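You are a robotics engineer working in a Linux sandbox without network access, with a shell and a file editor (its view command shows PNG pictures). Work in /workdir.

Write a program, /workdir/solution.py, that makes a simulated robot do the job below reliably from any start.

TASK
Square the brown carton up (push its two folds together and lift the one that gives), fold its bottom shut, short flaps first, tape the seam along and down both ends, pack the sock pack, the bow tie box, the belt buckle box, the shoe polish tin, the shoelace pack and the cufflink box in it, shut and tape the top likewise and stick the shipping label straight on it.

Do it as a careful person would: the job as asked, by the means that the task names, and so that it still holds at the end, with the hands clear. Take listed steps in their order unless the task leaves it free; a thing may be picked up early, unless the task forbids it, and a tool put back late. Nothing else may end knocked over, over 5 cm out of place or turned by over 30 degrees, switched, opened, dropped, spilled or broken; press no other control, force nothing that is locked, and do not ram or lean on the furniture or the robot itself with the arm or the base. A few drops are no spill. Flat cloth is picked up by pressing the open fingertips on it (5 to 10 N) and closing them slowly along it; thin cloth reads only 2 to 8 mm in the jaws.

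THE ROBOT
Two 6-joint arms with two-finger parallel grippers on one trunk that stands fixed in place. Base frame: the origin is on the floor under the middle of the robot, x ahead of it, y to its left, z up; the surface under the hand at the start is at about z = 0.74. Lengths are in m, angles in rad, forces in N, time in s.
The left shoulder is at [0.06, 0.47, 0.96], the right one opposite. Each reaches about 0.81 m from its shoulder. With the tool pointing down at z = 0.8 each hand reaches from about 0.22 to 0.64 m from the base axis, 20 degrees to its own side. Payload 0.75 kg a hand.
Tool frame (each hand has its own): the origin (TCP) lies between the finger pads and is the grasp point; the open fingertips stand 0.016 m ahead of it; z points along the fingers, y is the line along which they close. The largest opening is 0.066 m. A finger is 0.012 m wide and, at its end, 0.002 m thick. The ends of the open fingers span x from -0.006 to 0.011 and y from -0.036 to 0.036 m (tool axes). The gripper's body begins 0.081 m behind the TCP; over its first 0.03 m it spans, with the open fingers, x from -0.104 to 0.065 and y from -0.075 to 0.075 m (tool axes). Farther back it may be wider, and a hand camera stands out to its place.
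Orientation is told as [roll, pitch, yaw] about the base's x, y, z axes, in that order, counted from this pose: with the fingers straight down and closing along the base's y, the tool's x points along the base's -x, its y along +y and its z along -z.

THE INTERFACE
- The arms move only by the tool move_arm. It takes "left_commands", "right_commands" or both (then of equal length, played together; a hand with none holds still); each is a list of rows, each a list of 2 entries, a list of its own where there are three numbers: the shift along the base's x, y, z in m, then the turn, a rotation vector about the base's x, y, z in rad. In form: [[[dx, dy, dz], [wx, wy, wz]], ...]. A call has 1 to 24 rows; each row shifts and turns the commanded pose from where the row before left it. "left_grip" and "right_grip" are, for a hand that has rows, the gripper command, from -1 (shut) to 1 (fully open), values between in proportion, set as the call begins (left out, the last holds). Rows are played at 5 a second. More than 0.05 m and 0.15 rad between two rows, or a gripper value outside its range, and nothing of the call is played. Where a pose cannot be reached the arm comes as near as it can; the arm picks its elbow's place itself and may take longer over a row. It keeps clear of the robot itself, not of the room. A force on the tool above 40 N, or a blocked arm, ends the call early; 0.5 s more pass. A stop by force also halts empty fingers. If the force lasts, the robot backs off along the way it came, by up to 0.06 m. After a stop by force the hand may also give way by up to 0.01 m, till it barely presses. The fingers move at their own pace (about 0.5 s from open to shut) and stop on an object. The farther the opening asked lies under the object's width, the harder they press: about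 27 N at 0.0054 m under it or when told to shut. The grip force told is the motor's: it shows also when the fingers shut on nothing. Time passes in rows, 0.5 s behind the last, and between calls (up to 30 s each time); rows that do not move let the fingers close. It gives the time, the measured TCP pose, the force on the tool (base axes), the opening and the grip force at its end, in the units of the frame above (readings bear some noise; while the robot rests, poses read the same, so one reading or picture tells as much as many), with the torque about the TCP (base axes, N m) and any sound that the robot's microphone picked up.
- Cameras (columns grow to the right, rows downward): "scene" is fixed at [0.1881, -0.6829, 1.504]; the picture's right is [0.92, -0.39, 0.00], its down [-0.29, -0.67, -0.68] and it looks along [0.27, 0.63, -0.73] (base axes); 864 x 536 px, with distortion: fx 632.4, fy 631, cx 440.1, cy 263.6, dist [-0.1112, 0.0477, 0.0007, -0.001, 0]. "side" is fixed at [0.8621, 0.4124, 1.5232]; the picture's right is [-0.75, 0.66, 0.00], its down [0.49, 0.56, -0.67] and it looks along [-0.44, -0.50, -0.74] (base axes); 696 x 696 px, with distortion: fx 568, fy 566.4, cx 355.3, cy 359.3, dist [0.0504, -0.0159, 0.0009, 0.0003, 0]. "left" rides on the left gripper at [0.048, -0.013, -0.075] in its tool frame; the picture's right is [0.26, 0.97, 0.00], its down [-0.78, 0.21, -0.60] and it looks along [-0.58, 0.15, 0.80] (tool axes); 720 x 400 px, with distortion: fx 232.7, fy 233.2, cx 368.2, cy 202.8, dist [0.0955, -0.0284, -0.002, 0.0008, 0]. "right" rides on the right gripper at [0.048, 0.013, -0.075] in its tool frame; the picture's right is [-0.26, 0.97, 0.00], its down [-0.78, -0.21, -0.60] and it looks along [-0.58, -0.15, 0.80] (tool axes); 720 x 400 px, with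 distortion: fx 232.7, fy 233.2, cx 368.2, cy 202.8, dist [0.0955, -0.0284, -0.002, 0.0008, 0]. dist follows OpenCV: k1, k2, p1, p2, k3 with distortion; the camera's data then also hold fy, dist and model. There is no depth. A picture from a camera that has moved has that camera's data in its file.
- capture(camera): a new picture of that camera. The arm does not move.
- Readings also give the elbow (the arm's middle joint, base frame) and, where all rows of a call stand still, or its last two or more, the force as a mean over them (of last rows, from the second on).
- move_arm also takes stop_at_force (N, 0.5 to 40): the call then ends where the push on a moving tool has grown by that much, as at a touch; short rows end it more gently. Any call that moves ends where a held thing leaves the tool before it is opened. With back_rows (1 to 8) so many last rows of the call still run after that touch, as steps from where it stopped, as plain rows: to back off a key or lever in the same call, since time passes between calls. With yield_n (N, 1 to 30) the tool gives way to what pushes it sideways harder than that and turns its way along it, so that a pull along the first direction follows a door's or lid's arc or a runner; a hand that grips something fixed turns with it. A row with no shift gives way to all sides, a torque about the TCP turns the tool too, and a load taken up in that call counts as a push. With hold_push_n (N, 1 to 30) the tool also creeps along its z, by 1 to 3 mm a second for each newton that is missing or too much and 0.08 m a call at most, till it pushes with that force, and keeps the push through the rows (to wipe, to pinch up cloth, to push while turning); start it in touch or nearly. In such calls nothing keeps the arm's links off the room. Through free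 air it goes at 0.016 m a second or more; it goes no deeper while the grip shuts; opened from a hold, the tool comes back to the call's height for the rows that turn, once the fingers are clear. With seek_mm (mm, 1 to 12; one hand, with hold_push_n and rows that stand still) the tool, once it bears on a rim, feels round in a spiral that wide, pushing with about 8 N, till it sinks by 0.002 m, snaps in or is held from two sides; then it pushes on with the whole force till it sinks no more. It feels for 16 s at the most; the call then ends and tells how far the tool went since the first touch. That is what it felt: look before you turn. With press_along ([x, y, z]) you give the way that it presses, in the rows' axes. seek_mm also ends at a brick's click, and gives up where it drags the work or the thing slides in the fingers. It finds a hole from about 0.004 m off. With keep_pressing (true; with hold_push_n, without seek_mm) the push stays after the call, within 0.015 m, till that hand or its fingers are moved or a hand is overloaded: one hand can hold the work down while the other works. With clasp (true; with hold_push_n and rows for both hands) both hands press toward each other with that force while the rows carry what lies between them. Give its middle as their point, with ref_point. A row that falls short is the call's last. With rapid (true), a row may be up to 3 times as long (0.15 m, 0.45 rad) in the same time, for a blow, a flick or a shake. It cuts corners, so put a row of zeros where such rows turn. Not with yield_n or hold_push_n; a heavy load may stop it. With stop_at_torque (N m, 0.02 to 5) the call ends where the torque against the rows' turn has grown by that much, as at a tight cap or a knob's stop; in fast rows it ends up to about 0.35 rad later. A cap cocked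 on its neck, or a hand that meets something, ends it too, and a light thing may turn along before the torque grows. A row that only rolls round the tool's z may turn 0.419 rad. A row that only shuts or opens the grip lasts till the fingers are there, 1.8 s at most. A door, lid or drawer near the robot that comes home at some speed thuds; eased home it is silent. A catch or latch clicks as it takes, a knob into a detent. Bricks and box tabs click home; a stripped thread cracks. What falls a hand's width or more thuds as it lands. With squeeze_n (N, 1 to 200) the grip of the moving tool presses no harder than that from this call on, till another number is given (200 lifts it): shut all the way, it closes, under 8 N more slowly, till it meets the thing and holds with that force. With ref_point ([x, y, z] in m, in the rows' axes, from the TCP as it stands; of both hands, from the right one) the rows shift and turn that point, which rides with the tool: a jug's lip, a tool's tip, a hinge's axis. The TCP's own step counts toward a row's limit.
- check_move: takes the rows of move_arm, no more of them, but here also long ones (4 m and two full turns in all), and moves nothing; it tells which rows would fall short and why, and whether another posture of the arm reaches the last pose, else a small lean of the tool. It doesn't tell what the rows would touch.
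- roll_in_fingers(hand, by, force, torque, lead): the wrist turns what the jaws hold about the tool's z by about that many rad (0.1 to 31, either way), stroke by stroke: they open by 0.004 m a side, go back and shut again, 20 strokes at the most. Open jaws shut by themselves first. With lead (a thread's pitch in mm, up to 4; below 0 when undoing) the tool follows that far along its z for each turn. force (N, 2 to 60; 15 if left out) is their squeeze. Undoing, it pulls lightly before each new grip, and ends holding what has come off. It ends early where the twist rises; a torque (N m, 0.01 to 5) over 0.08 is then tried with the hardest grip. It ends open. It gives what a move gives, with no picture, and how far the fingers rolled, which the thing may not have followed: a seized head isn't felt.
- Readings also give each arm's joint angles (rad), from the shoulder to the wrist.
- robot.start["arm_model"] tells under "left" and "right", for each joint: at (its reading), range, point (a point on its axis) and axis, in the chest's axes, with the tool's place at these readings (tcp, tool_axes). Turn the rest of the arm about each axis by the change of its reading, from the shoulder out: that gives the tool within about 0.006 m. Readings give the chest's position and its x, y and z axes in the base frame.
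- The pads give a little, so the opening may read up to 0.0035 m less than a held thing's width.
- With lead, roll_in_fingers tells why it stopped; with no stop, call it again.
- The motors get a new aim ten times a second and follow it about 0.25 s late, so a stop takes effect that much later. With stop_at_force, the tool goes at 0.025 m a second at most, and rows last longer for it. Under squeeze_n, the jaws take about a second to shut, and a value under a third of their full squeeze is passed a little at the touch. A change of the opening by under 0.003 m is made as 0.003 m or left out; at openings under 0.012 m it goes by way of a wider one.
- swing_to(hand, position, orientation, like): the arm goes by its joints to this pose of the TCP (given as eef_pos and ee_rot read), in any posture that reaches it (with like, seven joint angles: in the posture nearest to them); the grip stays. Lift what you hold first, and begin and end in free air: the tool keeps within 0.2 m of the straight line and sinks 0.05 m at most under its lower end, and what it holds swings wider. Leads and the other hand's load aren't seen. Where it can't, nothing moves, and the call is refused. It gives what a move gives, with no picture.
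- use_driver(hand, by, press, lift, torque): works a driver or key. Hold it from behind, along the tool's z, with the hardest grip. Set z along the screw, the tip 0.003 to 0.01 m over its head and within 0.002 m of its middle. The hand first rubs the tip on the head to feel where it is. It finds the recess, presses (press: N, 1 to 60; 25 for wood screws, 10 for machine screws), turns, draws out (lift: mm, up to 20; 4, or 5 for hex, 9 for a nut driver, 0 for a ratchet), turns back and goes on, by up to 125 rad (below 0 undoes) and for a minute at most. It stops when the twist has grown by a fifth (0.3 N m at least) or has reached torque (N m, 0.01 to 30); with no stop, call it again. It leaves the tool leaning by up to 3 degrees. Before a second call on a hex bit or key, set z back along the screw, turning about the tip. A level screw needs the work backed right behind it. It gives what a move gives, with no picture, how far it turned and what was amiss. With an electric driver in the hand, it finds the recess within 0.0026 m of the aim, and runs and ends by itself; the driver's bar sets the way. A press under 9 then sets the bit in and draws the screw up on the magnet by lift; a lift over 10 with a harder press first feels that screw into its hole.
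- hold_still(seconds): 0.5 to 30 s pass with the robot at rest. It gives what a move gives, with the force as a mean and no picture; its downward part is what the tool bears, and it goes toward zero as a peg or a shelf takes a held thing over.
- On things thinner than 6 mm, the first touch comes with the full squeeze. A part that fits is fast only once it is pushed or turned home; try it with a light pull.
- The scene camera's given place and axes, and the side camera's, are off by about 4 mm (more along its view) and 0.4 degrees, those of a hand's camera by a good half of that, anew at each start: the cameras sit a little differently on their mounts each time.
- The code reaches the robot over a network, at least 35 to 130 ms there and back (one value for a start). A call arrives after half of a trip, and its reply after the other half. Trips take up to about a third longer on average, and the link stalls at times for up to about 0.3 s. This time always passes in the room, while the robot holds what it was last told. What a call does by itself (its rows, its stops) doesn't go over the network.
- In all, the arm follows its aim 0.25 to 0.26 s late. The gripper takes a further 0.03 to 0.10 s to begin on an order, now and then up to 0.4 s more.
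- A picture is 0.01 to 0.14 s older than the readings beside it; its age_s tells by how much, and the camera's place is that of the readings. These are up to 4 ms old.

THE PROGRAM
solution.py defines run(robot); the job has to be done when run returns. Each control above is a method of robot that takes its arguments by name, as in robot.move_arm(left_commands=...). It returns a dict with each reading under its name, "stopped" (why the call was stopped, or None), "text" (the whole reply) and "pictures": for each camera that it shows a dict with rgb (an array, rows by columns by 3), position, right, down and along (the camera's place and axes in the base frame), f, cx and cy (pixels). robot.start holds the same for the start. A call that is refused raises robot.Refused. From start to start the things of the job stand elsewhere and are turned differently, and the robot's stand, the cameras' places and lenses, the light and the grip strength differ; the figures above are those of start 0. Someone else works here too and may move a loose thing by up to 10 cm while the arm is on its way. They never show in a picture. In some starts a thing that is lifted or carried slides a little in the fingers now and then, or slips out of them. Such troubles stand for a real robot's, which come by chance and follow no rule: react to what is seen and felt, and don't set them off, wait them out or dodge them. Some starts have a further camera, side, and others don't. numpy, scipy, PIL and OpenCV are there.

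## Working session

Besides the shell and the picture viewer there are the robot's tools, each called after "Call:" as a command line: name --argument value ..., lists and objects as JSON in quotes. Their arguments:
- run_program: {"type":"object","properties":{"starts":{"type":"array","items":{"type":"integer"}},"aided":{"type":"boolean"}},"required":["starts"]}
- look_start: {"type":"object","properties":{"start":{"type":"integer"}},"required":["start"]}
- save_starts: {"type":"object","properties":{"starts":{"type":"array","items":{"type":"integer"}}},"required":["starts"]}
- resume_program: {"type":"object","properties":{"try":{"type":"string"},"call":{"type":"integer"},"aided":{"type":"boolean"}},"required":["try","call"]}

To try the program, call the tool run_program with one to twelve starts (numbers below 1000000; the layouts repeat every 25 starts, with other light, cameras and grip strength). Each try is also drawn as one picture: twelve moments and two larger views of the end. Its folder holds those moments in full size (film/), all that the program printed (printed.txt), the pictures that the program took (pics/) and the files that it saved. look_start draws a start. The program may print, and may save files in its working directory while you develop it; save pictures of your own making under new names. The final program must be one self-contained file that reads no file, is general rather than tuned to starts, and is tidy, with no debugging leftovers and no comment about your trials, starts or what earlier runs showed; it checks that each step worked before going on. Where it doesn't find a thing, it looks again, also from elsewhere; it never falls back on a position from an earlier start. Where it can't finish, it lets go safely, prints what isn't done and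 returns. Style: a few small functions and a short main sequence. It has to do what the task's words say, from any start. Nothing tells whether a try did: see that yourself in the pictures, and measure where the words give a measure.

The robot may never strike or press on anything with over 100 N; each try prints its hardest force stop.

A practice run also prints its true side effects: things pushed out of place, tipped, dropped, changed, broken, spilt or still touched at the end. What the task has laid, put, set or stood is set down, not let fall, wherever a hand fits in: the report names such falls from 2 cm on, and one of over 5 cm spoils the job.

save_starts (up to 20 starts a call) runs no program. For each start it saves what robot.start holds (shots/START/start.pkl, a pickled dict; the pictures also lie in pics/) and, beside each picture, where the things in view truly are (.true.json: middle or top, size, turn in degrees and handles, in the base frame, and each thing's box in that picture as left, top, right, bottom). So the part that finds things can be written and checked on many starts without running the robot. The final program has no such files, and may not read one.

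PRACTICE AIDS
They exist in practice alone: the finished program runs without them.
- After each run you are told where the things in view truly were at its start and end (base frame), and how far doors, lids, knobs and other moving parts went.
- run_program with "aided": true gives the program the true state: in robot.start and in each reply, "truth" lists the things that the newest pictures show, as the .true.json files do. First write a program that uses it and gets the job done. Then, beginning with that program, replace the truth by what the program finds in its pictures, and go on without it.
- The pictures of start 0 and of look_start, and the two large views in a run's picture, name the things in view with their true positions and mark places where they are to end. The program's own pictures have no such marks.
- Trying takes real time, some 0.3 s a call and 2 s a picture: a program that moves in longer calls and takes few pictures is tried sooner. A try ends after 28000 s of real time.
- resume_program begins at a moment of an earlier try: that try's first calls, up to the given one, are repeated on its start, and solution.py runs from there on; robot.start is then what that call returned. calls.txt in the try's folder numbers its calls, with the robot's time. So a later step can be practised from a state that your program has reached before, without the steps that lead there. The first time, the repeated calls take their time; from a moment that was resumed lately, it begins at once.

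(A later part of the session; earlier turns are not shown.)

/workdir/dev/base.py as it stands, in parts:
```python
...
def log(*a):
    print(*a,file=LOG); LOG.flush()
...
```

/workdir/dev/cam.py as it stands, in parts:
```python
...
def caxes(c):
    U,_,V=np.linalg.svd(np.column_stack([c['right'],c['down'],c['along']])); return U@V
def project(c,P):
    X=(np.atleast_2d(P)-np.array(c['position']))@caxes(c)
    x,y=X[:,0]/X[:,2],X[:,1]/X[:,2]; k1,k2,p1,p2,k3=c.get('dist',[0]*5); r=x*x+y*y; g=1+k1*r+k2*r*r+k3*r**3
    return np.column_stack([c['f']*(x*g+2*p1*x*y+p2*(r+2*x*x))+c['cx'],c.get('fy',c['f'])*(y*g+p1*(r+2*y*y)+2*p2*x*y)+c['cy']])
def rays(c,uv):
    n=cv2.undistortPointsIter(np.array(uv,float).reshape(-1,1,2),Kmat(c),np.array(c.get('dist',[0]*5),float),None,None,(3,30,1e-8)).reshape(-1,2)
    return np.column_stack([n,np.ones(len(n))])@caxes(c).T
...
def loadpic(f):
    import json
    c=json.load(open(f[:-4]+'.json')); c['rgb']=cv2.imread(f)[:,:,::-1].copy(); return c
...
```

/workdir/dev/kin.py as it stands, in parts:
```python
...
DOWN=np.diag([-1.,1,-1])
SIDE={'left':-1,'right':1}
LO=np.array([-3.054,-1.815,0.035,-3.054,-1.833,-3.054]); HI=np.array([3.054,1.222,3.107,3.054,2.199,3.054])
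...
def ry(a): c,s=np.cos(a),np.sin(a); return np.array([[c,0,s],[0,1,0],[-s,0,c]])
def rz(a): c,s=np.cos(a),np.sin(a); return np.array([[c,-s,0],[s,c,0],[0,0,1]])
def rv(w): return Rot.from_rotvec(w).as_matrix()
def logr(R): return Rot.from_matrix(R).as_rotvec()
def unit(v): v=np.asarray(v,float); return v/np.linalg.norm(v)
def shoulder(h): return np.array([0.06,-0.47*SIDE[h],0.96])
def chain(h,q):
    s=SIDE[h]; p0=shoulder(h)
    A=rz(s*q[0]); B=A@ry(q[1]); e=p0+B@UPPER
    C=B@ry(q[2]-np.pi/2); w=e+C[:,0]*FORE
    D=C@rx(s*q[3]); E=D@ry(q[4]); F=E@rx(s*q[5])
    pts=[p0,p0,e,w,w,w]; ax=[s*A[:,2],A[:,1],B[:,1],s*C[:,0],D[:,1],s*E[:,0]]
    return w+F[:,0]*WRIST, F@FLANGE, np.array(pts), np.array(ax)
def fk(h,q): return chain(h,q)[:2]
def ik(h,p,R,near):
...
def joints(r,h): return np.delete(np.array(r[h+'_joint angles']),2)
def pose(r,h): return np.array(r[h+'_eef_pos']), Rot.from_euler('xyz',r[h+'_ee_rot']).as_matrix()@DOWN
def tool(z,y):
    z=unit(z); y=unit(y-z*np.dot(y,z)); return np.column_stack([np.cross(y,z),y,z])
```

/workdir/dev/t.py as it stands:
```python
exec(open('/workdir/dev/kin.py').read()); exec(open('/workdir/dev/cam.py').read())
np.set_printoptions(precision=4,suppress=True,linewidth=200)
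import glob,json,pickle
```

View /workdir/v/m.png

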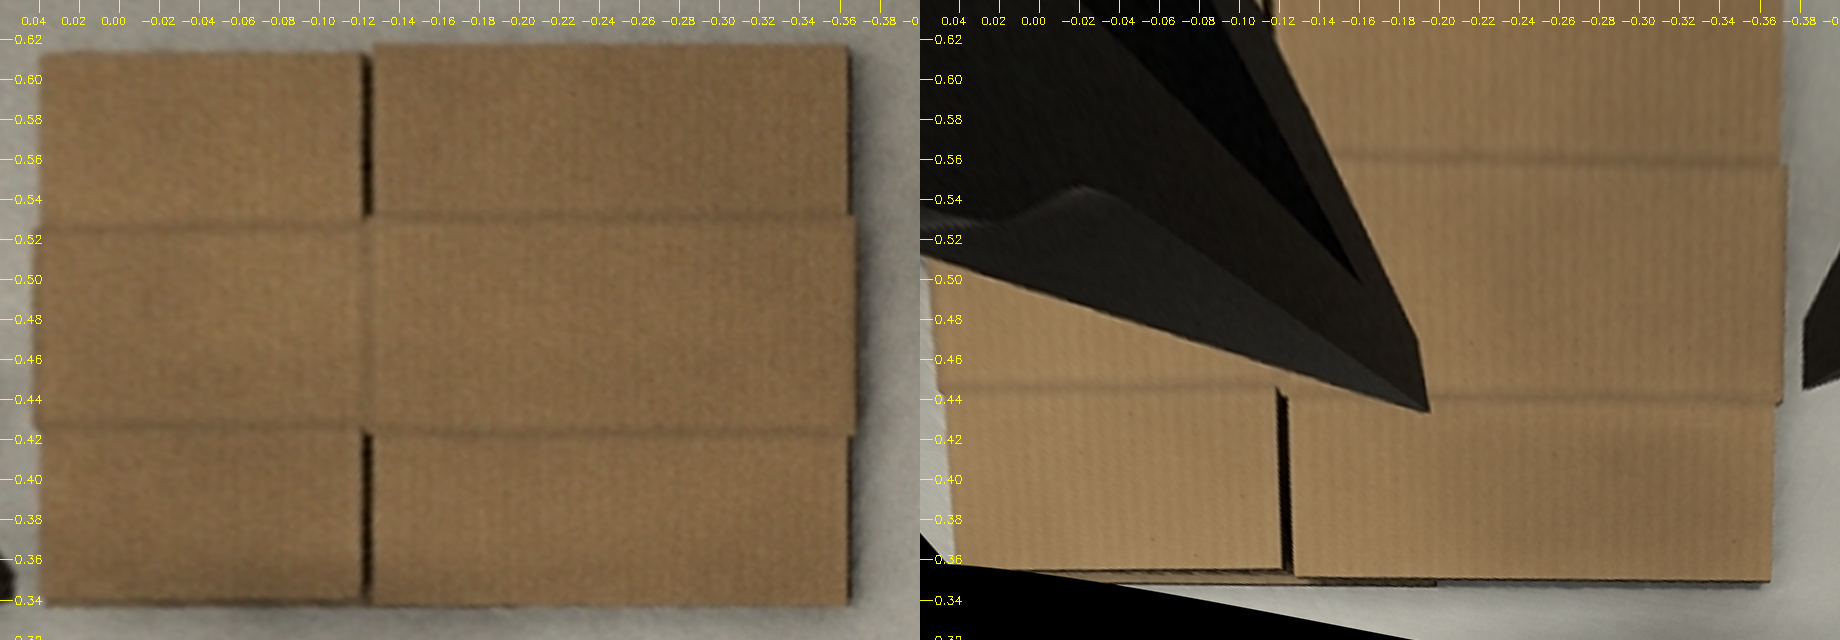

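```bash
cd /workdir; cat > dev/vis.py <<'EOF'
from scipy.optimize import least_squares
from scipy.ndimage import map_coordinates
TABLE=0.74; BOARD=0.0035; LONG=0.24; SHORT=0.17; TALL=0.106; FLAP=0.085
def carton_boxes(p,R,angle,bottom=(0,0,0,0),top=(0,0,0,0)):
    """frame: x bottom->top, y along the long side, z from front wall to back wall; origin middle of front wall's inner face.
    walls order: front,left,back,right"""
    d=SHORT*np.array([0,-np.cos(angle),np.sin(angle)]); A=np.array([0,-LONG/2,0]); c=[A,-A,-A+d,A+d]; X=np.array([1.,0,0]); out=[]
    for i in range(4):
        a,b=c[i],c[(i+1)%4]; L=np.linalg.norm(b-a); e=(b-a)/L; n=np.cross(X,e); m=(a+b)/2-n*BOARD/2; hh=TALL/2-(i%2)*0.004
        out.append((m,np.column_stack([X,e,n]),np.array([hh,L/2,BOARD/2])))
        for s,f in ((-1,bottom[i]),(1,top[i])):
            u=s*X*np.cos(f)+n*np.sin(f)
            out.append((m+s*hh*X+u*FLAP/2,np.column_stack([u,e,np.cross(u,e)]),np.array([FLAP/2,L/2-0.002-0.001*(i%2),BOARD/2])))
    return [(p+R@m,R@M,h) for m,M,h in out]
def hits(o,d,boxes):
    best=np.full(len(d),np.inf); face=np.full(len(d),-1)
    for k,(m,M,h) in enumerate(boxes):
        a=(o-m)@M; b=d@M; b[b==0]=1e-12; t1=(-np.sign(b)*h-a)/b; t2=(np.sign(b)*h-a)/b
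        t=t1.max(1); ok=(t<t2.min(1))&(t>0)&(t<best); best[ok]=t[ok]; face[ok]=3*k+t1.argmax(1)[ok]
    return best,face
def edge_samples(boxes,step=0.008):
    ids=[];loc=[];tan=[]
    for k,(m,M,h) in enumerate(boxes):
        for a in range(3):
            n=int(2*h[a]/step)
            if n<2: continue
            for s1 in (-1,1):
                for s2 in (-1,1):
                    P=np.zeros((n,3)); P[:,a]=((np.arange(n)+.5)/n*2-1)*h[a]; P[:,(a+1)%3]=s1*h[(a+1)%3]; P[:,(a+2)%3]=s2*h[(a+2)%3]
                    ids+= [k]*n; loc.append(P); tan.append(np.tile(np.eye(3)[a],(n,1)))
    return np.array(ids),np.vstack(loc),np.vstack(tan)
def place(boxes,ids,loc):
    m=np.array([b[0] for b in boxes]); M=np.array([b[1] for b in boxes]); return m[ids]+np.einsum('nij,nj->ni',M[ids],loc)
def outline(c,boxes,hide=()):
    ids,loc,tan=edge_samples(boxes); P=place(boxes,ids,loc); o=np.array(c['position']); X=(P-o)@caxes(c)
    H,W=c['rgb'].shape[:2]; k=(X[:,2]>0.02)&(np.abs(X[:,0])<X[:,2]*W*0.55/c['f'])&(np.abs(X[:,1])<X[:,2]*H*0.55/c['f'])
    ids,loc,tan,P=ids[k],loc[k],tan[k],P[k]
    if not len(ids): return ids,loc,np.zeros((0,2)),np.zeros((0,2))
    uv=project(c,P); t=project(c,place(boxes,ids,loc+tan*0.001))-uv; n=t[:,::-1]*[1,-1]/np.maximum(np.linalg.norm(t,axis=1),1e-9)[:,None]
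    a=hits(o,rays(c,uv+0.3*n),boxes)[1]>=0; b=hits(o,rays(c,uv-0.3*n),boxes)[1]>=0
    n[a]*=-1; k=(a!=b)&(hits(o,rays(c,uv+4*n),boxes)[1]<0)&(uv>3).all(1)&(uv<[W-4,H-4]).all(1)
    if len(hide): k&=hits(o,P-o,hide)[0]>1
    return ids[k],loc[k],uv[k],n[k]
def balance(c):
    im=cv2.GaussianBlur(c['rgb'].astype(np.float32),(0,0),0.7)+2; s=im[::4,::4].reshape(-1,3); L=np.log(s); g=s[:,1]
    k=(np.abs(L[:,0]-L[:,2]-0.08)<0.25)&(np.abs(L[:,0]+L[:,2]-2*L[:,1])<0.16)&(g>70); k&=g>np.percentile(g[k],60) if k.sum()>100 else k
    return im/(np.median(s[k],0) if k.sum()>50 else np.array([150,146,137.]))
def ramp(x,a,b): return np.clip((x-a)/(b-a),0,1)
def card_map(c):
    im=balance(c); L=np.log(im); warm=L[...,0]-L[...,2]; green=L[...,1]-0.6*L[...,0]-0.4*L[...,2]; v=im.max(2)
    card=ramp(warm,0.1,0.4)*ramp(np.abs(green),0.22,0.14)*ramp(warm,1.0,0.85)
    dark=((v<0.42)&(card<0.6))|(v<0.16); blind=cv2.dilate(cv2.morphologyEx(dark.astype(np.uint8),cv2.MORPH_OPEN,np.ones((7,7))),np.ones((5,5)))
    return np.maximum(card,ramp(v,0.55,0.25)),blind
def find_edges(maps,uv,n,reach,k=4):
    S,blind=maps; t=np.arange(-reach-k,reach+k+1); xy=uv[:,None]+t[None,:,None]*n[:,None]; co=[xy[...,1],xy[...,0]]
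    s=map_coordinates(S,co,order=1,mode='nearest'); b=map_coordinates(blind,co,order=0,cval=1)
    cs=np.cumsum(np.pad(s,((0,0),(1,0))),1); cb=np.cumsum(np.pad(b.astype(float),((0,0),(1,0))),1); i=np.arange(k,len(t)-k)
    r=((cs[:,i]-cs[:,i-k])-(cs[:,i+k+1]-cs[:,i+1]))/k; r[cb[:,i+k+1]-cb[:,i-k]>0]=0
    j=(r-0.25*np.abs(t[i])/reach).argmax(1); a=np.arange(len(uv)); ok=r[a,j]>0.5
    w=np.maximum(s[:,:-1]-s[:,1:],0)*(np.abs(t[:-1]+.5-t[i][j][:,None])<2.6); at=(w*(t[:-1]+.5)).sum(1)/np.maximum(w.sum(1),1e-6)
    return ok&(w.sum(1)>0.3),uv+at[:,None]*n
def moved(c,M,d,about):
    A=M@caxes(c); return dict(c,position=about+M@(np.array(c['position'])-about)+d,right=A[:,0],down=A[:,1],along=A[:,2])
def fit(x,sigma,model,views,reaches=(25,14,7,4,3),mean=None):
    """views: (maps, camera(x))"""
    mean=x.copy() if mean is None else mean
    for reach in reaches:
        boxes=model(x); M=[]; tot=0
        for maps,cam in views:
            ids,loc,uv,n=outline(cam(x),boxes)
            if not len(ids): continue
            ok,at=find_edges(maps,uv,n,reach); M.append((cam,ids[ok],loc[ok],at[ok],n[ok])); tot+=(map_coordinates(maps[1],uv.T[::-1],order=0)==0).sum()
        def res(x):
            boxes=model(x); r=np.concatenate([((project(cam(x),place(boxes,ids,loc))-at)*n).sum(1) for cam,ids,loc,at,n in M]); s=max(reach/4,0.8)
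            return r,s
        def cost(x):
            r,s=res(x); return np.concatenate([np.sign(r)*np.sqrt(np.log1p((r/s)**2))*0.5,(x-mean)/sigma])
        sol=least_squares(cost,x,x_scale=sigma,max_nfev=12); x=sol.x
    r=res(x)[0]; return x,(np.abs(r)<1.5).sum()/max(tot,1),len(r),np.sqrt(np.diag(np.linalg.inv(sol.jac.T@sol.jac)))
def draw(c,boxes,im=None,col=(0,255,0)):
    im=c['rgb'][:,:,::-1].copy() if im is None else im
    ids,loc,tan=edge_samples(boxes,0.003); P=place(boxes,ids,loc); o=np.array(c['position']); X=(P-o)@caxes(c)
    k=(hits(o,P-o,boxes)[0]>0.995)&(X[:,2]>0.02)&(np.abs(X[:,0])<1.8*X[:,2])&(np.abs(X[:,1])<1.2*X[:,2])
    for u in project(c,P[k]).round().astype(int):
        if 0<=u[0]<im.shape[1] and 0<=u[1]<im.shape[0]: im[u[1],u[0]]=col
    return im
EOF
echo "exec(open('/workdir/dev/vis.py').read())" >> dev/t.py
cat > dev/a3.py <<'EOF'
exec(open('/workdir/dev/t.py').read())
out=[];vis=[]
boxes=carton_boxes(np.array([0.48,-0.085,0.7435]),np.eye(3),np.radians(2.2))
for run in ('005_start0','005_start11'):
  R=[a for a in pickle.load(open(f'runs/{run}/rec.pkl','rb'))]
  caps=[(R[i-1] if 'cap' not in R[i-1] else R[i-2],a) for i,a in enumerate(R) if a.get('cap') in SIDE]
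  fs=[f for f in sorted(glob.glob(f'runs/{run}/pics/*t.png')) if '000_' not in f]
  for (mv,a),f in zip(caps,fs):
    h=a['cap']; c=loadpic(f); p,RR=pose(mv['r'],h); q=joints(mv['r'],h)
    cam=lambda x: moved(c,rv(x[3:]),x[:3],p)
    x,inl,n,sd=fit(np.zeros(6),np.array([.012]*3+[.07]*3),lambda x:boxes,[(card_map(c),cam)],(35,25,14,7,4,3))
    if run[-1]=='0': print(run[-3:],h[0],'n %4d inl %.2f'%(n,inl),'dp',np.round(x[:3]*1000),'dw',np.round(np.degrees(x[3:]),1),'q',np.round(q,1),'sd %.1f %.1f'%(1000*sd[:3].max(),np.degrees(sd[3:].max())))
    out.append((run,h,q,p,RR,x,inl,sd,f)); vis.append(draw(cam(x),boxes))
pickle.dump(out,open('v/cal.pkl','wb'))
cv2.imwrite('v/m.png',np.vstack([np.hstack(vis[k:k+2]) for k in (0,16)]))
EOF
time python3 dev/a3.py | cut -c1-190 | sed 's/\. / /g; s/  */ /g'
```

```text
rt0 r n 103 inl 0.96 dp [-3 -7 3.] dw [-1 2.4 1.8] q [ 0.8 0.8 0.7 -0.1 1.5 1.7] sd 3.7 0.8
rt0 r n 120 inl 1.00 dp [ 3 -7 2.] dw [-0.7 3.3 0.6] q [ 0.7 -0.2 2.3 -0.1 0.7 0.6] sd 2.4 0.4
rt0 r n 62 inl 0.98 dp [-3 0 7.] dw [-0.2 3.1 0.9] q [0.5 0.5 1.4 0.1 1.2 0.2] sd 3.9 0.7
rt0 r n 83 inl 0.92 dp [ 1 -4 5.] dw [0.5 4 1.3] q [ 0.6 0.5 1.4 0 1.3 -1.2] sd 2.3 0.5
rt0 r n 103 inl 0.98 dp [ 2 -3 5.] dw [0.9 2.6 2.3] q [0.7 0.1 2.1 0.6 0.6 0.1] sd 2.9 0.5
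rt0 r n 213 inl 0.83 dp [-0 -3 4.] dw [0.9 4 1.1] q [ 0.4 0 1.9 -0 1.2 -1 ] sd 1.9 0.4
rt0 r n 158 inl 0.89 dp [-3 -4 -4.] dw [0.5 2.5 1.1] q [ 0.4 -0.1 2.1 -0.1 0.9 -0.2] sd 8.1 1.6
rt0 r n 140 inl 0.99 dp [ 4 -5 7.] dw [-0.4 4.1 1.5] q [ 0.7 0.2 1.5 -0 1.4 1.2] sd 2.4 0.5
rt0 r n 88 inl 0.96 dp [ 3 -6 2.] dw [-2 2.7 0.3] q [ 1 0.5 1.5 -0.2 0.9 0.7] sd 2.0 0.4
rt0 r n 125 inl 0.99 dp [ 2 -6 5.] dw [0.5 3.6 1.5] q [ 0.6 -0 1.9 0.1 1.2 0.5] sd 2.9 0.5
rt0 r n 70 inl 0.96 dp [ 1 -6 6.] dw [0.2 3.8 1.4] q [0.7 0.4 1.5 0 1.1 0.5] sd 3.3 0.5
rt0 r n 71 inl 0.85 dp [ 0 -2 2.] dw [0.9 3.1 1.9] q [ 0.5 0.4 1.6 0.3 0.8 -1.4] sd 2.8 0.6
rt0 r n 87 inl 0.98 dp [ 5 -10 3.] dw [-2 2.9 0.3] q [ 1 0.3 1.8 -0.2 0.9 2.2] sd 4.2 0.4
rt0 r n 106 inl 0.97 dp [ 0 -9 3.] dw [-0.3 3.4 1.3] q [ 0.8 -0.2 2 -0.1 1.2 0.2] sd 4.5 0.6
rt0 r n 110 inl 0.96 dp [ -0 -10 -2.] dw [-0.2 3.1 1.1] q [ 0.7 -0.3 2.2 -0.2 1 0.1] sd 5.9 0.8
rt0 r n 83 inl 0.82 dp [ 0 -4 4.] dw [0.4 3.9 1.1] q [ 0.6 0.3 1.7 -0 1.1 -0.8] sd 2.7 0.4
rt0 l n 103 inl 0.98 dp [ 3 -2 0.] dw [ 0.8 -1.6 -0.2] q [ 1.1 0.6 1 -0.4 1.1 -0.6] sd 4.0 0.5
rt0 l n 113 inl 0.99 dp [ 3 4 -2.] dw [ 1.4 -1.1 -1 ] q [ 0.8 0.6 1.3 0 1.2 -0.1] sd 1.4 0.3
rt0 l n 105 inl 0.97 dp [ 2 3 -2.] dw [ 1.1 -1.2 -1.4] q [ 0.9 0.4 1.7 0 0.8 -0.2] sd 3.2 0.4
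rt0 l n 70 inl 0.99 dp [ 2 -2 -0.] dw [ 0.8 -1.4 -0.6] q [ 1 0.8 1 -0.4 0.8 -0.4] sd 8.8 0.7
rt0 l n 150 inl 0.97 dp [-3 -1 -4.] dw [ 0.6 -1 -2 ] q [ 0.8 0.1 2.2 1.2 0.3 -1 ] sd 3.5 0.4
rt0 l n 145 inl 0.90 dp [ 2 4 -3.] dw [ 0.9 -1 -0.4] q [ 0.7 0.7 1 0.1 1.3 -1.1] sd 2.2 0.4
rt0 l n 89 inl 0.99 dp [ 2 -1 -0.] dw [ 1.1 -1.4 -0.7] q [ 1.2 0.5 1.4 -0.5 0.7 2.2] sd 5.6 1.0
rt0 l n 122 inl 0.90 dp [-1 1 -2.] dw [ 1.3 -0.9 -1.6] q [0.9 0.3 1.8 0.5 0.4 0.5] sd 2.7 0.4
rt0 l n 106 inl 0.99 dp [ 2 2 -1.] dw [ 1.4 -1.3 -0.5] q [ 0.8 0.3 1.4 -0.2 1 -0.2] sd 4.8 0.9
rt0 l n 101 inl 0.91 dp [-2 -3 2.] dw [ 1.2 -1.7 -0.3] q [ 1.2 0.4 1.6 -0.6 0.7 1.2] sd 5.0 0.5
rt0 l n 136 inl 0.99 dp [ 1 -3 -2.] dw [ 0.9 -1.1 -1.1] q [ 1 0.4 1.6 0.1 0.5 -1 ] sd 4.6 0.5
rt0 l n 149 inl 0.96 dp [ 8 2 -4.] dw [ 1.1 0.4 -0.8] q [ 0.7 0.4 1.3 0.2 1 -1.8] sd 4.2 0.7
rt0 l n 135 inl 0.96 dp [ 3 5 -4.] dw [ 0.8 -0.8 -0.8] q [ 0.8 0.3 1.4 0.3 1 -1.3] sd 3.4 0.6
rt0 l n 109 inl 0.96 dp [4 0 2.] dw [ 0.2 -1.4 -1.3] q [ 1.1 0.1 2.1 -1.3 0.6 0.6] sd 2.6 0.4
rt0 l n 91 inl 0.97 dp [-2 2 -3.] dw [ 1.9 -1 -0.8] q [0.7 0.4 1.3 0.4 1 0.6] sd 5.6 0.7
rt0 l n 164 inl 0.99 dp [ 2 5 -3.] dw [ 1 -0.9 -0.9] q [ 0.8 0.3 1.7 0.2 1 -0.5] sd 3.7 0.4
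real	0m8.781s
user	0m8.517s
sys	0m0.345s
```

View /workdir/v/m.png

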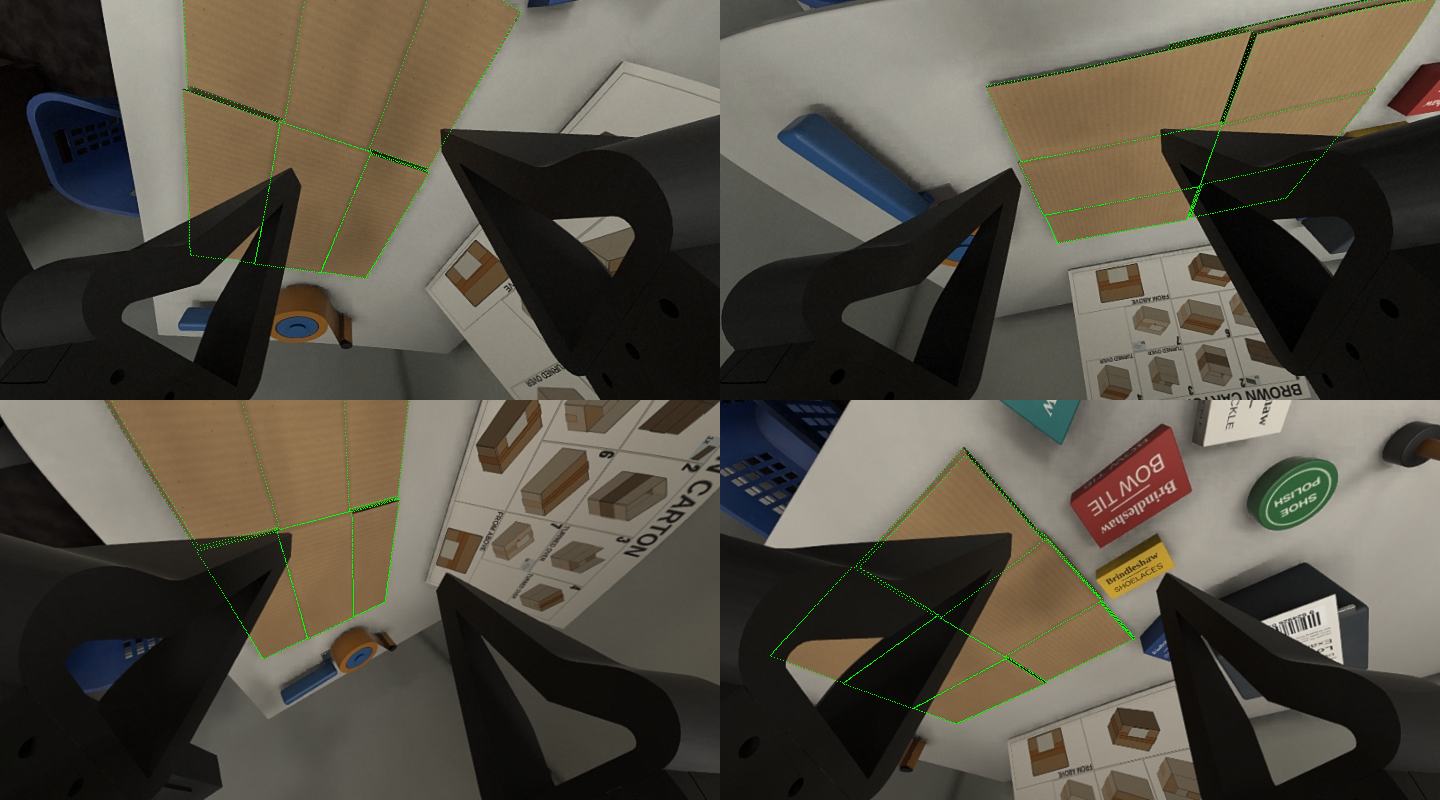

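```bash
cd /workdir; cat > dev/a4.py <<'EOF'
exec(open('/workdir/dev/t.py').read())
out=pickle.load(open('v/cal.pkl','rb'))
boxes=carton_boxes(np.array([0.48,-0.085,0.7435]),np.eye(3),np.radians(2.2))
g=np.array([0,0,-1.])
for run in ('005_start0','005_start11'):
  for h in SIDE:
    D=[]
    for (r_,h_,q,p,RR,x,inl,sd,f) in out:
        if r_!=run or h_!=h: continue
        c=loadpic(f); c2=moved(c,rv(x[3:]),x[:3],p); ids,loc,uv,n=outline(c2,boxes); ok,at=find_edges(card_map(c),uv,n,3); ok&=np.abs(((uv-at)*n).sum(1))<1.5
        q=ik(h,p,RR,q); _,_,pts,ax=chain(h,q); tau=np.array([ax[j]@np.cross(p-0.1*RR[:,2]-0.03*RR[:,0]-pts[j],g) for j in range(6)])
        D.append((c,q,p,RR,place(boxes,ids[ok],loc[ok]),at[ok],n[ok],tau))
    def res(x,use):
        x=x*use; r=[]
        for c,q,p,RR,P,at,n,tau in D:
            p2,R2=fk(h,q+x[:6]+x[12:18]*tau+x[24:30]*np.tanh(tau/0.02)); p2=p2+R2@x[6:9]; R2=R2@rv(x[9:12])
            s=shoulder(h); p2=s+rv(x[21:24])@(p2-s)+x[18:21]; R2=rv(x[21:24])@R2
            R2=rv(x[30:33])@R2
            r.append(((project(moved(c,R2@RR.T,p2-p,p),P)-at)*n).sum(1))
        return np.concatenate(r)
    sig=np.array([.05]*6+[.004]*3+[.005]*3+[.05]*6+[.01]*3+[.02]*3+[.01]*6+[0.05]*3)
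    print(run,h)
    for name,idx in [('joints',[*range(6)]),('+mount',[*range(12)]),('+flex',[*range(18)]),('+base',[*range(12),*range(18,24)]),('+flex+base',[*range(24)]),('+lash',[*range(18),*range(24,30)]),('mount+wrot+shift',[*range(6,12),18,19,20,30,31,32]),('all',[*range(33)])]:
        use=np.zeros(33); use[idx]=1
        s=least_squares(lambda x:np.concatenate([res(x,use)*0.5,x/sig]),np.zeros(33),x_scale=sig)
        print('  %-12s rms %.2f'%(name,np.std(res(s.x,use))),np.round(s.x[idx]*1000).astype(int))
EOF
time python3 dev/a4.py | sed 's/  */ /g'
```

```text
005_start0 left
 joints rms 0.88 [ 5 4 -5 -33 8 5]
 +mount rms 0.58 [ 7 0 -1 -33 7 2 1 1 2 -3 -4 0]
 +flex rms 0.54 [ 7 8 -14 -33 9 2 1 1 2 -3 -5 0 0 -11 31 1 -31 -104]
 +base rms 0.47 [ 8 1 -1 -34 9 3 1 0 0 -5 -3 0 4 1 -4 -8 3 -1]
 +flex+base rms 0.44 [ 9 1 0 -34 9 3 1 0 0 -5 -3 0 0 3 5 19 -20 -76 4 1 -3 -10 2 -1]
 +lash rms 0.52 [ 7 7 -14 -33 10 2 1 1 2 -2 -6 0 0 -11 36 11 -13 -14 0 0 -1 0 -3 -6]
 mount+wrot+shift rms 1.24 [ 1 0 7 -2 -2 -46 -1 3 5 34 -40 -60]
 all rms 0.42 [ 7 1 -3 -35 10 2 1 0 0 -6 -3 0 0 5 8 34 -10 -5 3 1 -5 -8 -4 -1 0 0 0 -1 -2 -4 -1 7 0]
005_start0 right
 joints rms 1.47 [-18 10 -32 32 66 -50]
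 +mount rms 1.04 [-18 15 -28 31 62 -45 -3 1 -4 -2 3 0]
 +flex rms 0.77 [ -20 53 -48 34 70 -47 0 0 -8 -5 1 0 0 -36 -3 -149 0 1]
 +base rms 0.54 [ -9 2 -11 33 61 -42 1 1 -3 -2 -6 0 11 0 5 1 13 -2]
 +flex+base rms 0.53 [-10 -3 -8 34 60 -42 1 1 -3 -2 -6 0 0 4 -9 -10 32 -26 11 0 5 -1 15 -2]
 +lash rms 0.75 [-20 55 -47 34 69 -47 0 0 -9 -5 1 0 0 -41 -3 -29 -62 1 0 2 -2 -5 3 -1]
 mount+wrot+shift rms 2.69 [ -1 1 5 0 -7 -50 0 -2 11 -13 70 -30]
 all rms 0.49 [-14 8 -15 41 61 -32 1 1 -3 -2 -6 0 0 -7 0 44 1 -5 10 0 6 3 18 -2 0 0 -1 -2 2 -2 -8 -8 16]
005_start11 left
 joints rms 0.93 [-29 -5 0 50 42 8]
 +mount rms 0.80 [-28 -4 -1 49 43 7 0 2 0 5 -4 0]
 +flex rms 0.78 [-29 5 -5 49 44 6 0 2 0 5 -6 0 0 -10 4 0 -7 -92]
 +base rms 0.37 [-13 -1 1 50 43 13 0 0 -1 0 -2 0 10 7 -3 -9 2 2]
 +flex+base rms 0.37 [-12 -4 4 50 43 13 0 0 -1 0 -2 0 0 3 -7 5 -2 -3 10 7 -3 -9 2 2]
 +lash rms 0.74 [-28 -2 2 48 47 6 0 2 0 6 -6 0 0 -2 -6 -4 53 -16 0 0 0 1 -8 -6]
 mount+wrot+shift rms 3.83 [ -4 0 26 -7 3 44 -2 23 23 -30 96 86]
 all rms 0.37 [-12 -8 7 51 43 14 0 0 -1 0 -2 0 0 10 -16 8 7 -1 10 7 -5 -12 -1 2 0 0 0 0 -1 -1 4 3 -1]
005_start11 right
 joints rms 2.06 [-11 -13 18 55 -55 40]
 +mount rms 1.41 [-12 3 8 60 -54 30 2 -2 -4 2 -12 0]
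 +flex rms 0.94 [ -9 -55 49 55 -63 32 0 -1 3 4 -5 0 0 57 -40 105 -15 -1]
 +base rms 0.51 [-16 15 -5 52 -63 26 -1 -2 1 4 -2 0 -13 -1 3 4 -5 -2]
 +flex+base rms 0.50 [-16 24 -7 52 -63 26 -1 -2 1 4 -1 0 0 -6 -4 -20 -1 13 -14 -2 3 5 -7 -3]
 +lash rms 0.93 [ -9 -55 47 55 -62 32 0 -1 3 4 -5 0 0 60 -38 49 26 -10 0 -2 2 2 -3 1]
 mount+wrot+shift rms 3.72 [ -2 0 -15 18 6 -53 -2 7 -15 101 -16 -120]
 all rms 0.49 [-17 26 -8 54 -63 28 -1 -2 1 4 0 0 0 -7 -7 23 -13 -3 -14 -2 3 7 -9 -3 0 1 0 -2 1 1 -4 -1 4]
real	0m14.715s
user	0m25.987s
sys	0m0.184s
```

```bash
cd /workdir
cat > dev/arm.py <<'EOF'
FRICTION=np.array([5.,13,10,5,3,7])*1e-3
class Unreachable(Exception): pass
class Arm:
    def __init__(s,name,r):
        s.name=name; s.q=joints(r,name); s.way=np.zeros(6); s.bias=np.zeros(6); s.cal=np.zeros(18); s.sent=(pose(r,name)[0]+[0,0,0.008],DOWN); s.load=None
    def true(s,q=None,cal=None):
        c=s.cal if cal is None else cal; p,R=fk(s.name,(s.q if q is None else q)+c[:6]); o=shoulder(s.name); B=rv(c[9:12])
        return o+B@(p-o)+c[6:9],B@R
    def solve(s,P,near=None):
        c=s.cal; o=shoulder(s.name); B=rv(c[9:12]).T; q=ik(s.name,o+B@(P[0]-c[6:9]-o),B@P[1],(s.q if near is None else near)+c[:6])
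        if q is None: raise Unreachable(f'{s.name} {P[0]}')
        q=q-c[:6]
        if (q<LO+0.03).any() or (q>HI-0.03).any() or q[2]<0.5: raise Unreachable(f'{s.name} {P[0]} {q}')
        return q
    def track(s,poses,step=0.03,turn=0.1,q=None):
        q=s.q if q is None else q; a=s.true(q); out=[]
        for b in poses:
            d=b[0]-a[0]; t=logr(b[1]@a[1].T); n=int(max(np.linalg.norm(d)/step,np.linalg.norm(t)/turn))+1
            for k in range(1,n+1): q=s.solve((a[0]+d*k/n,rv(t*k/n)@a[1]),q); out.append(q)
            a=b
        return out
    def sweep(s,q,start=None):
        a=s.q if start is None else start; n=int(np.abs(q-a).max()/0.1)+1
        return [a+(q-a)*k/n for k in range(1,n+1)]
    def sag(s,q):
        p,R,pts,ax=chain(s.name,q); tau=lambda P: np.cross(P-pts,[0,0,-1.]).__mul__(ax).sum(1)
        out=tau(p-0.1*R[:,2])*[0,0.055,0.0,0.16,0.12,0]
        if s.load is not None: out+=tau(p+R@s.load[0])*s.load[1]
        return out
    def aim(s,q):
        d=q-s.q; s.way=np.clip(s.way+d/0.002,-1,1); s.q=q
        return fk(s.name,np.clip(q+FRICTION*s.way-s.sag(q)+s.bias,LO+0.005,HI-0.005))
    def read(s,r): return ik(s.name,*pose(r,s.name),joints(r,s.name))
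class Rig:
    def __init__(s,robot):
        s.robot=robot; s.r=robot.start; s.L=Arm('left',s.r); s.R=Arm('right',s.r); s.arms={'left':s.L,'right':s.R}; s.fixed={n:np.zeros(6) for n in ('scene','side') if n in s.r['pictures']}
    def call(s,name,**kw):
        r=getattr(s.robot,name)(**kw)
        if 'clock' in r: s.r=r
        return r
    def play(s,left=None,right=None,**kw):
        paths={a:list(p) for a,p in ((s.L,left),(s.R,right)) if p is not None}; n=max(len(p) for p in paths.values()); rows={a:[] for a in paths}
        for k in range(n):
            goal={a:a.aim(p[min(k,len(p)-1)]) for a,p in paths.items()}
            delta={a:(g[0]-a.sent[0],logr(g[1]@a.sent[1].T)) for a,g in goal.items()}
            m=int(max(max(np.linalg.norm(d)/0.049,np.linalg.norm(t)/0.148) for d,t in delta.values()))+1
            for a,(d,t) in delta.items(): rows[a]+=[[(d/m).tolist(),(t/m).tolist()]]*m; a.sent=goal[a]
        for k in range(0,len(rows[a]),24):
            r=s.call('move_arm',**{a.name+'_commands':v[k:k+24] for a,v in rows.items()},**kw)
            if r['stopped']:
                for a in paths: a.sent=pose(r,a.name); a.q=a.read(r); a.way[:]=0
                return False
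        return True
    def go(s,left=None,right=None,step=0.03,turn=0.1,**kw):
        t={a.name:a.track(p if isinstance(p,list) else [p],step,turn) for a,p in ((s.L,left),(s.R,right)) if p is not None}
        return s.play(**t,**kw)
    def settle(s,*arms,tol=0.002,tries=3):
        for _ in range(tries):
            todo={}
            for a in arms:
                q=a.read(s.r); e=a.q-q; (p,R),(p2,R2)=a.true(),a.true(q)
                if np.linalg.norm(p-p2)<tol and np.linalg.norm(logr(R@R2.T))<tol*5: continue
                big=np.abs(e)>0.0015; a.bias+=np.clip(e,-0.03,0.03)*big; a.way=np.where(big,np.where(a.way*e<0,0.7*np.sign(e),a.way),a.way); todo[a.name]=[a.q]
            if not todo: return
            s.play(**todo)
    def swing(s,a,q):
        g=a.aim(q); e=Rot.from_matrix(g[1]@DOWN.T).as_euler('xyz')
        s.call('swing_to',hand=a.name,position=g[0].tolist(),orientation=e.tolist(),like=np.insert(q,2,0).tolist()); a.sent=g
    def at(s,a): return a.true(a.read(s.r))
    def shoot(s,name):
        c=dict(s.call('capture',camera=name)['pictures'][name],name=name)
        if name in SIDE: c['q']=s.arms[name].read(s.r); c['read']=pose(s.r,name)
        return c
    def camera(s,c,cal=None):
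        if c['name'] in SIDE:
            a=s.arms[c['name']]; cal=a.cal if cal is None else cal; p,R=a.true(c['q'],cal); p0,R0=c['read']; o=R0.T@(np.array(c['position'])-p0)+cal[12:15]
            A=R@rv(cal[15:18])@R0.T@caxes(c); return dict(c,position=p+R@o,right=A[:,0],down=A[:,1],along=A[:,2])
        cal=s.fixed[c['name']] if cal is None else cal
        return moved(c,rv(cal[3:]),cal[:3],np.array(c['position']))
    def look(s,name): return s.camera(s.shoot(name))
HAND_CAM={'left':np.array([0.048,-0.013,-0.075]),'right':np.array([0.048,0.013,-0.075])}
def view_pose(h,target,eye,roll):
    """tool pose whose camera, at eye, has target a little above the fingers"""
    look=unit(target-eye); s=unit(np.cross([0,0,1.],(target-shoulder(h))*[1,1,0])); R=tool(look,s)@rz(roll)@ry(0.5)
    return eye-R@HAND_CAM[h],R
PARK={'left':np.array([-0.1,-0.35,1.9,0,1.4,0]),'right':np.array([-0.1,-0.35,1.9,0,1.4,0])}
ARM_SIGMA=np.array([.015,.015,.015,.05,.05,.04]+[.008]*3+[.008]*3+[.002]*3+[.004]*3); FIXED_SIGMA=np.array([.005]*3+[.006]*3)
def flat_boxes(x): return carton_boxes(np.array([x[0],x[1],TABLE+BOARD]),rz(x[2]),np.radians(2.2))
def calibrate(rig,flat):
    mid=np.array([flat[0],flat[1],TABLE])+rz(flat[2])@[0,-0.085,0]; shots=[]
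    for a in (rig.R,rig.L):
        u=unit((mid-shoulder(a.name))*[1,1,0]); v=np.cross([0,0,1.],u); far=np.linalg.norm((mid-shoulder(a.name))[:2])
        for back,side,up,roll in [(0.10,0,0.33,0),(0.12,0.1,0.28,1.3),(0.22,0.12,0.24,0.3),(0.22,-0.12,0.24,-0.3),(0.12,-0.1,0.28,-1.3),(0.0,0,0.27,-2.2),(0.26,0,0.22,0)]:
            for extra in (0,0.04,0.08,0.12,0.16,0.2,0.25,0.3):
                try:
                    eye=mid-u*(back+extra)+v*side+[0,0,up]; eye[0]=min(eye[0],0.52); P=view_pose(a.name,mid,eye,roll); q=a.solve(P,np.array([0,0,1.5,0,1,0]))
                    if q[2]>0.8: break
                except Unreachable: q=None
            if q is None: continue
            rig.play(**{a.name:a.sweep(q)}); shots.append(rig.shoot(a.name))
        rig.play(**{a.name:a.sweep(PARK[a.name])})
    shots+=[rig.shoot(n) for n in rig.fixed]
    part={'left':slice(3,21),'right':slice(21,39),'scene':slice(39,45),'side':slice(45,51)}; sigma=np.concatenate([[.02,.02,.05],ARM_SIGMA,ARM_SIGMA,FIXED_SIGMA,FIXED_SIGMA])
    x,inl,n,sd=fit(np.concatenate([flat,np.zeros(48)]),sigma,flat_boxes,[(card_map(c),lambda x,c=c:rig.camera(c,x[part[c['name']]])) for c in shots],(35,20,8,4,3))
    for h in SIDE: rig.arms[h].cal=x[part[h]]
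    for k in rig.fixed: rig.fixed[k]=x[part[k]]
    log('calib',x[:3],inl,n,'\n',np.round(x[3:21]*1000),'\n',np.round(x[21:39]*1000),'\n',np.round(x[39:]*1000))
    return x[:3]
EOF
cat > dev/base.py <<'EOF'
import sys, os, pickle, json, glob, time
LOG=open('log.txt','w')
def log(*a):
    print(*a,file=LOG); LOG.flush()
np.set_printoptions(precision=4,suppress=True,linewidth=200)
TRUTH={}; NOW={}; COUNT=[0]; REC=[]
_call=Rig.call
def _logged(s,name,**kw):
    COUNT[0]+=1; r=_call(s,name,**kw)
    NOW.clear()
    for t in r.get('truth',[]): TRUTH[t['name']]=t; NOW[t['name']]=t
    if name=='capture': log(COUNT[0],'capture',kw['camera']); return r
    REC.append((COUNT[0],name,{h:(a.q.copy(),a.way.copy(),a.bias.copy(),a.sent,a.read(r) if 'clock' in r else None,a.load) for h,a in s.arms.items()}))
    for h,a in s.arms.items():
        if h+'_commands' in kw or kw.get('hand')==h:
            q=a.read(r)
            if q is None: q=joints(r,h)
            p,R=a.true(q); p0,R0=a.true()
            log(COUNT[0],h[0],'at',np.round(p,3),'err',np.round((p-p0)*1000).astype(int),'rot',np.round(logr(R@R0.T)*1000).astype(int),'F',r[h+'_force'],'w',r[h+'_width'],'q',np.round(q,2))
    extra=[l for l in r['text'].split('\n') if not l.startswith(('left_','right_','chest','clock','left joints allow','right joints allow','stops so far'))]
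    if extra: log('   !!',extra)
    return r
Rig.call=_logged
def state(tag=''):
    f=lambda *ns:' '.join('%s'%(int(NOW['brown carton '+n]['now']) if 'brown carton '+n in NOW else '.') for n in ns); c=NOW.get('brown carton'); g=NOW.get('blue tape gun')
    W=('front','left','back','right')
    log('  ##',COUNT[0],tag,c and (c['centre'],c['yaw'],c['tilt']),'inside',NOW.get('brown carton inside',{}).get('top'),'| wall',f('right wall','left wall'),'| bot',f(*[w+' bottom flap' for w in W]),'| top',f(*[w+' top flap' for w in W]),'| gun',g and (g['centre'],g['yaw'],g['tilt'],g.get('handles')))
def snap(rig,tag='',cams=('scene','side')):
    seen={}
    for c in cams:
        if c in SIDE or c in rig.fixed: rig.shoot(c); seen.update(NOW)
    NOW.update(seen); state(tag)
def checkpoint(rig,tag,**data):
    robot=rig.robot; rig.robot=None; r=rig.r; rig.r={k:v for k,v in r.items() if k!='pictures'}
    pickle.dump((COUNT[0],{k:(v.__dict__ if isinstance(v,Arm) else v) for k,v in rig.__dict__.items() if k!='arms'},data,TRUTH),open(f'ck_{tag}.pkl','wb')); rig.robot=robot; rig.r=r
    pickle.dump(REC,open('rec.pkl','wb')); log('CHECKPOINT',tag,COUNT[0])
def restore(robot,run,tag):
    f=sorted(glob.glob(f'/workdir/runs/{run}*/ck_{tag}.pkl'))[0]; n,d,data,T=pickle.load(open(f,'rb')); COUNT[0]=n; TRUTH.update(T)
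    rig=Rig.__new__(Rig); rig.__dict__.update(d); rig.robot=robot
    for k in 'LR': a=Arm.__new__(Arm); a.__dict__.update(d[k]); setattr(rig,k,a)
    rig.arms={'left':rig.L,'right':rig.R}; return rig,data
EOF
cat > dev/mk.sh <<'EOF'
#!/bin/bash
cd /workdir; cat dev/kin.py dev/cam.py dev/vis.py dev/arm.py dev/base.py "$@" > solution.py; python3 -m py_compile solution.py
EOF
cat > dev/e3.py <<'EOF'
def run(robot):
    rig=Rig(robot); c=[t for t in robot.start['truth'] if t['name']=='brown carton'][0]
    for a in (rig.L,rig.R): rig.swing(a,PARK[a.name])
    t=time.process_time(); flat=calibrate(rig,np.array([c['centre'][0],c['centre'][1],np.radians(c['yaw']+90)])); log('cpu',time.process_time()-t)
    checkpoint(rig,'cal',flat=flat)
    L,R=rig.L,rig.R; n0=np.array([0,0,1.5,0,1,0]); T=np.array([0.4,-0.02,1.0])
    rig.play(left=L.sweep(L.solve(view_pose('left',T+[0,0,0.06],T+[0,0.22,0.1],0),n0)))
    for roll,g in ((0,1),(np.pi/2,1),(np.pi/2,-1)):
        rig.play(right=R.sweep(R.solve((T+[0,-0.06,0],rz(roll)@DOWN),n0)),right_grip=g); rig.settle(R); rig.settle(R); c=rig.look('left'); pickle.dump((c,rig.at(R)),open(f'hand{COUNT[0]}.pkl','wb'))
    checkpoint(rig,'end')
EOF
dev/mk.sh dev/e3.py
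```

```text
(no output)
```

Call:
run_program --starts '[24]' --aided true

```text
start 24: the program ran to its end; ended at 79 s after 46 calls; force stops 0; side effects: none; picture: runs/006_start24/film.png
truly, at the start (base frame, m): brown carton middle [0.43, -0.035, 0.742], turned -90.0 degrees; sock pack middle [0.289, 0.184, 0.759], turned 62.0 degrees; brown carton inside top [0.383, -0.035, 0.828], turned -90.0 degrees; bow tie box middle [0.507, 0.162, 0.753], turned 92.0 degrees; belt buckle box middle [0.39, 0.277, 0.752], turned -87.0 degrees; shoe polish tin middle [0.467, 0.264, 0.751], turned 97.0 degrees; shoelace pack middle [0.601, 0.116, 0.75], turned -1.0 degrees; cufflink box middle [0.305, 0.275, 0.755], turned -95.0 degrees; shipping label middle [0.59, 0.225, 0.815], turned -90.0 degrees; small sail middle [0.355, 0.381, 0.779], turned -90.0 degrees; small sail middle [0.355, 0.436, 0.779], turned -90.0 degrees; topmast middle [0.49, 0.355, 0.783], turned -70.0 degrees; brown carton front bottom flap middle [0.334, -0.035, 0.742], turned to 0.0 degrees (shut 90.0, open 0.0); brown carton back bottom flap middle [0.334, -0.205, 0.752], turned to 0.0 degrees (shut 90.0, open 0.0); brown carton left bottom flap middle [0.338, 0.0, 0.749], turned to 0.0 degrees (shut 90.0, open 0.0); brown carton back wall middle [0.43, -0.205, 0.752], turned to 178.0 degrees (shut 90.0, open 0.0)
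truly, at the end (base frame, m): brown carton middle [0.43, -0.035, 0.742], turned -90.0 degrees; sock pack middle [0.289, 0.184, 0.759], turned 62.0 degrees; brown carton inside top [0.383, -0.035, 0.828], turned -90.0 degrees; bow tie box middle [0.507, 0.162, 0.753], turned 92.0 degrees; belt buckle box middle [0.39, 0.277, 0.752], turned -87.0 degrees; shoe polish tin middle [0.467, 0.264, 0.751], turned 97.0 degrees; shoelace pack middle [0.601, 0.116, 0.75], turned -1.0 degrees; cufflink box middle [0.305, 0.275, 0.755], turned -95.0 degrees; shipping label middle [0.59, 0.225, 0.815], turned -90.0 degrees; brown carton left wall middle [0.43, 0.0, 0.749], turned to 2.0 degrees (shut 90.0, open 0.0); brown carton front bottom flap middle [0.334, -0.035, 0.742], turned to 0.0 degrees (shut 90.0, open 0.0); brown carton left bottom flap middle [0.338, 0.0, 0.749], turned to 0.0 degrees (shut 90.0, open 0.0); brown carton back wall middle [0.43, -0.205, 0.752], turned to 178.0 degrees (shut 90.0, open 0.0); brown carton back bottom flap middle [0.334, -0.205, 0.752], turned to 0.0 degrees (shut 90.0, open 0.0); brown carton left top flap middle [0.522, 0.0, 0.749], turned to 0.0 degrees (shut 90.0, open 0.0); brown carton front top flap middle [0.526, -0.035, 0.742], turned to 0.0 degrees (shut 90.0, open 0.0)
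truly, parts that move: brown carton front bottom flap turns from 90 (shut) to 0 (open) degrees: 0 at the start, 0 to 0 on the way, 0 at the end; brown carton back bottom flap turns from 90 (shut) to 0 (open) degrees: 0 at the start, 0 to 0 on the way, 0 at the end; brown carton left bottom flap turns from 90 (shut) to 0 (open) degrees: 0 at the start, 0 to 0 on the way, 0 at the end; brown carton back wall turns from 90 (shut) to 0 (open) degrees: 178 at the start, 178 to 178 on the way, 178 at the end; brown carton right wall turns from 90 (shut) to 0 (open) degrees: 2 at the start, 2 to 2 on the way, 2 at the end; brown carton back top flap turns from 90 (shut) to 0 (open) degrees: 0 at the start, 0 to 0 on the way, 0 at the end; brown carton right top flap turns from 90 (shut) to 0 (open) degrees: -0 at the start, -0 to -0 on the way, -0 at the end; brown carton left wall turns from 90 (shut) to 0 (open) degrees: 2 at the start, 2 to 2 on the way, 2 at the end
```

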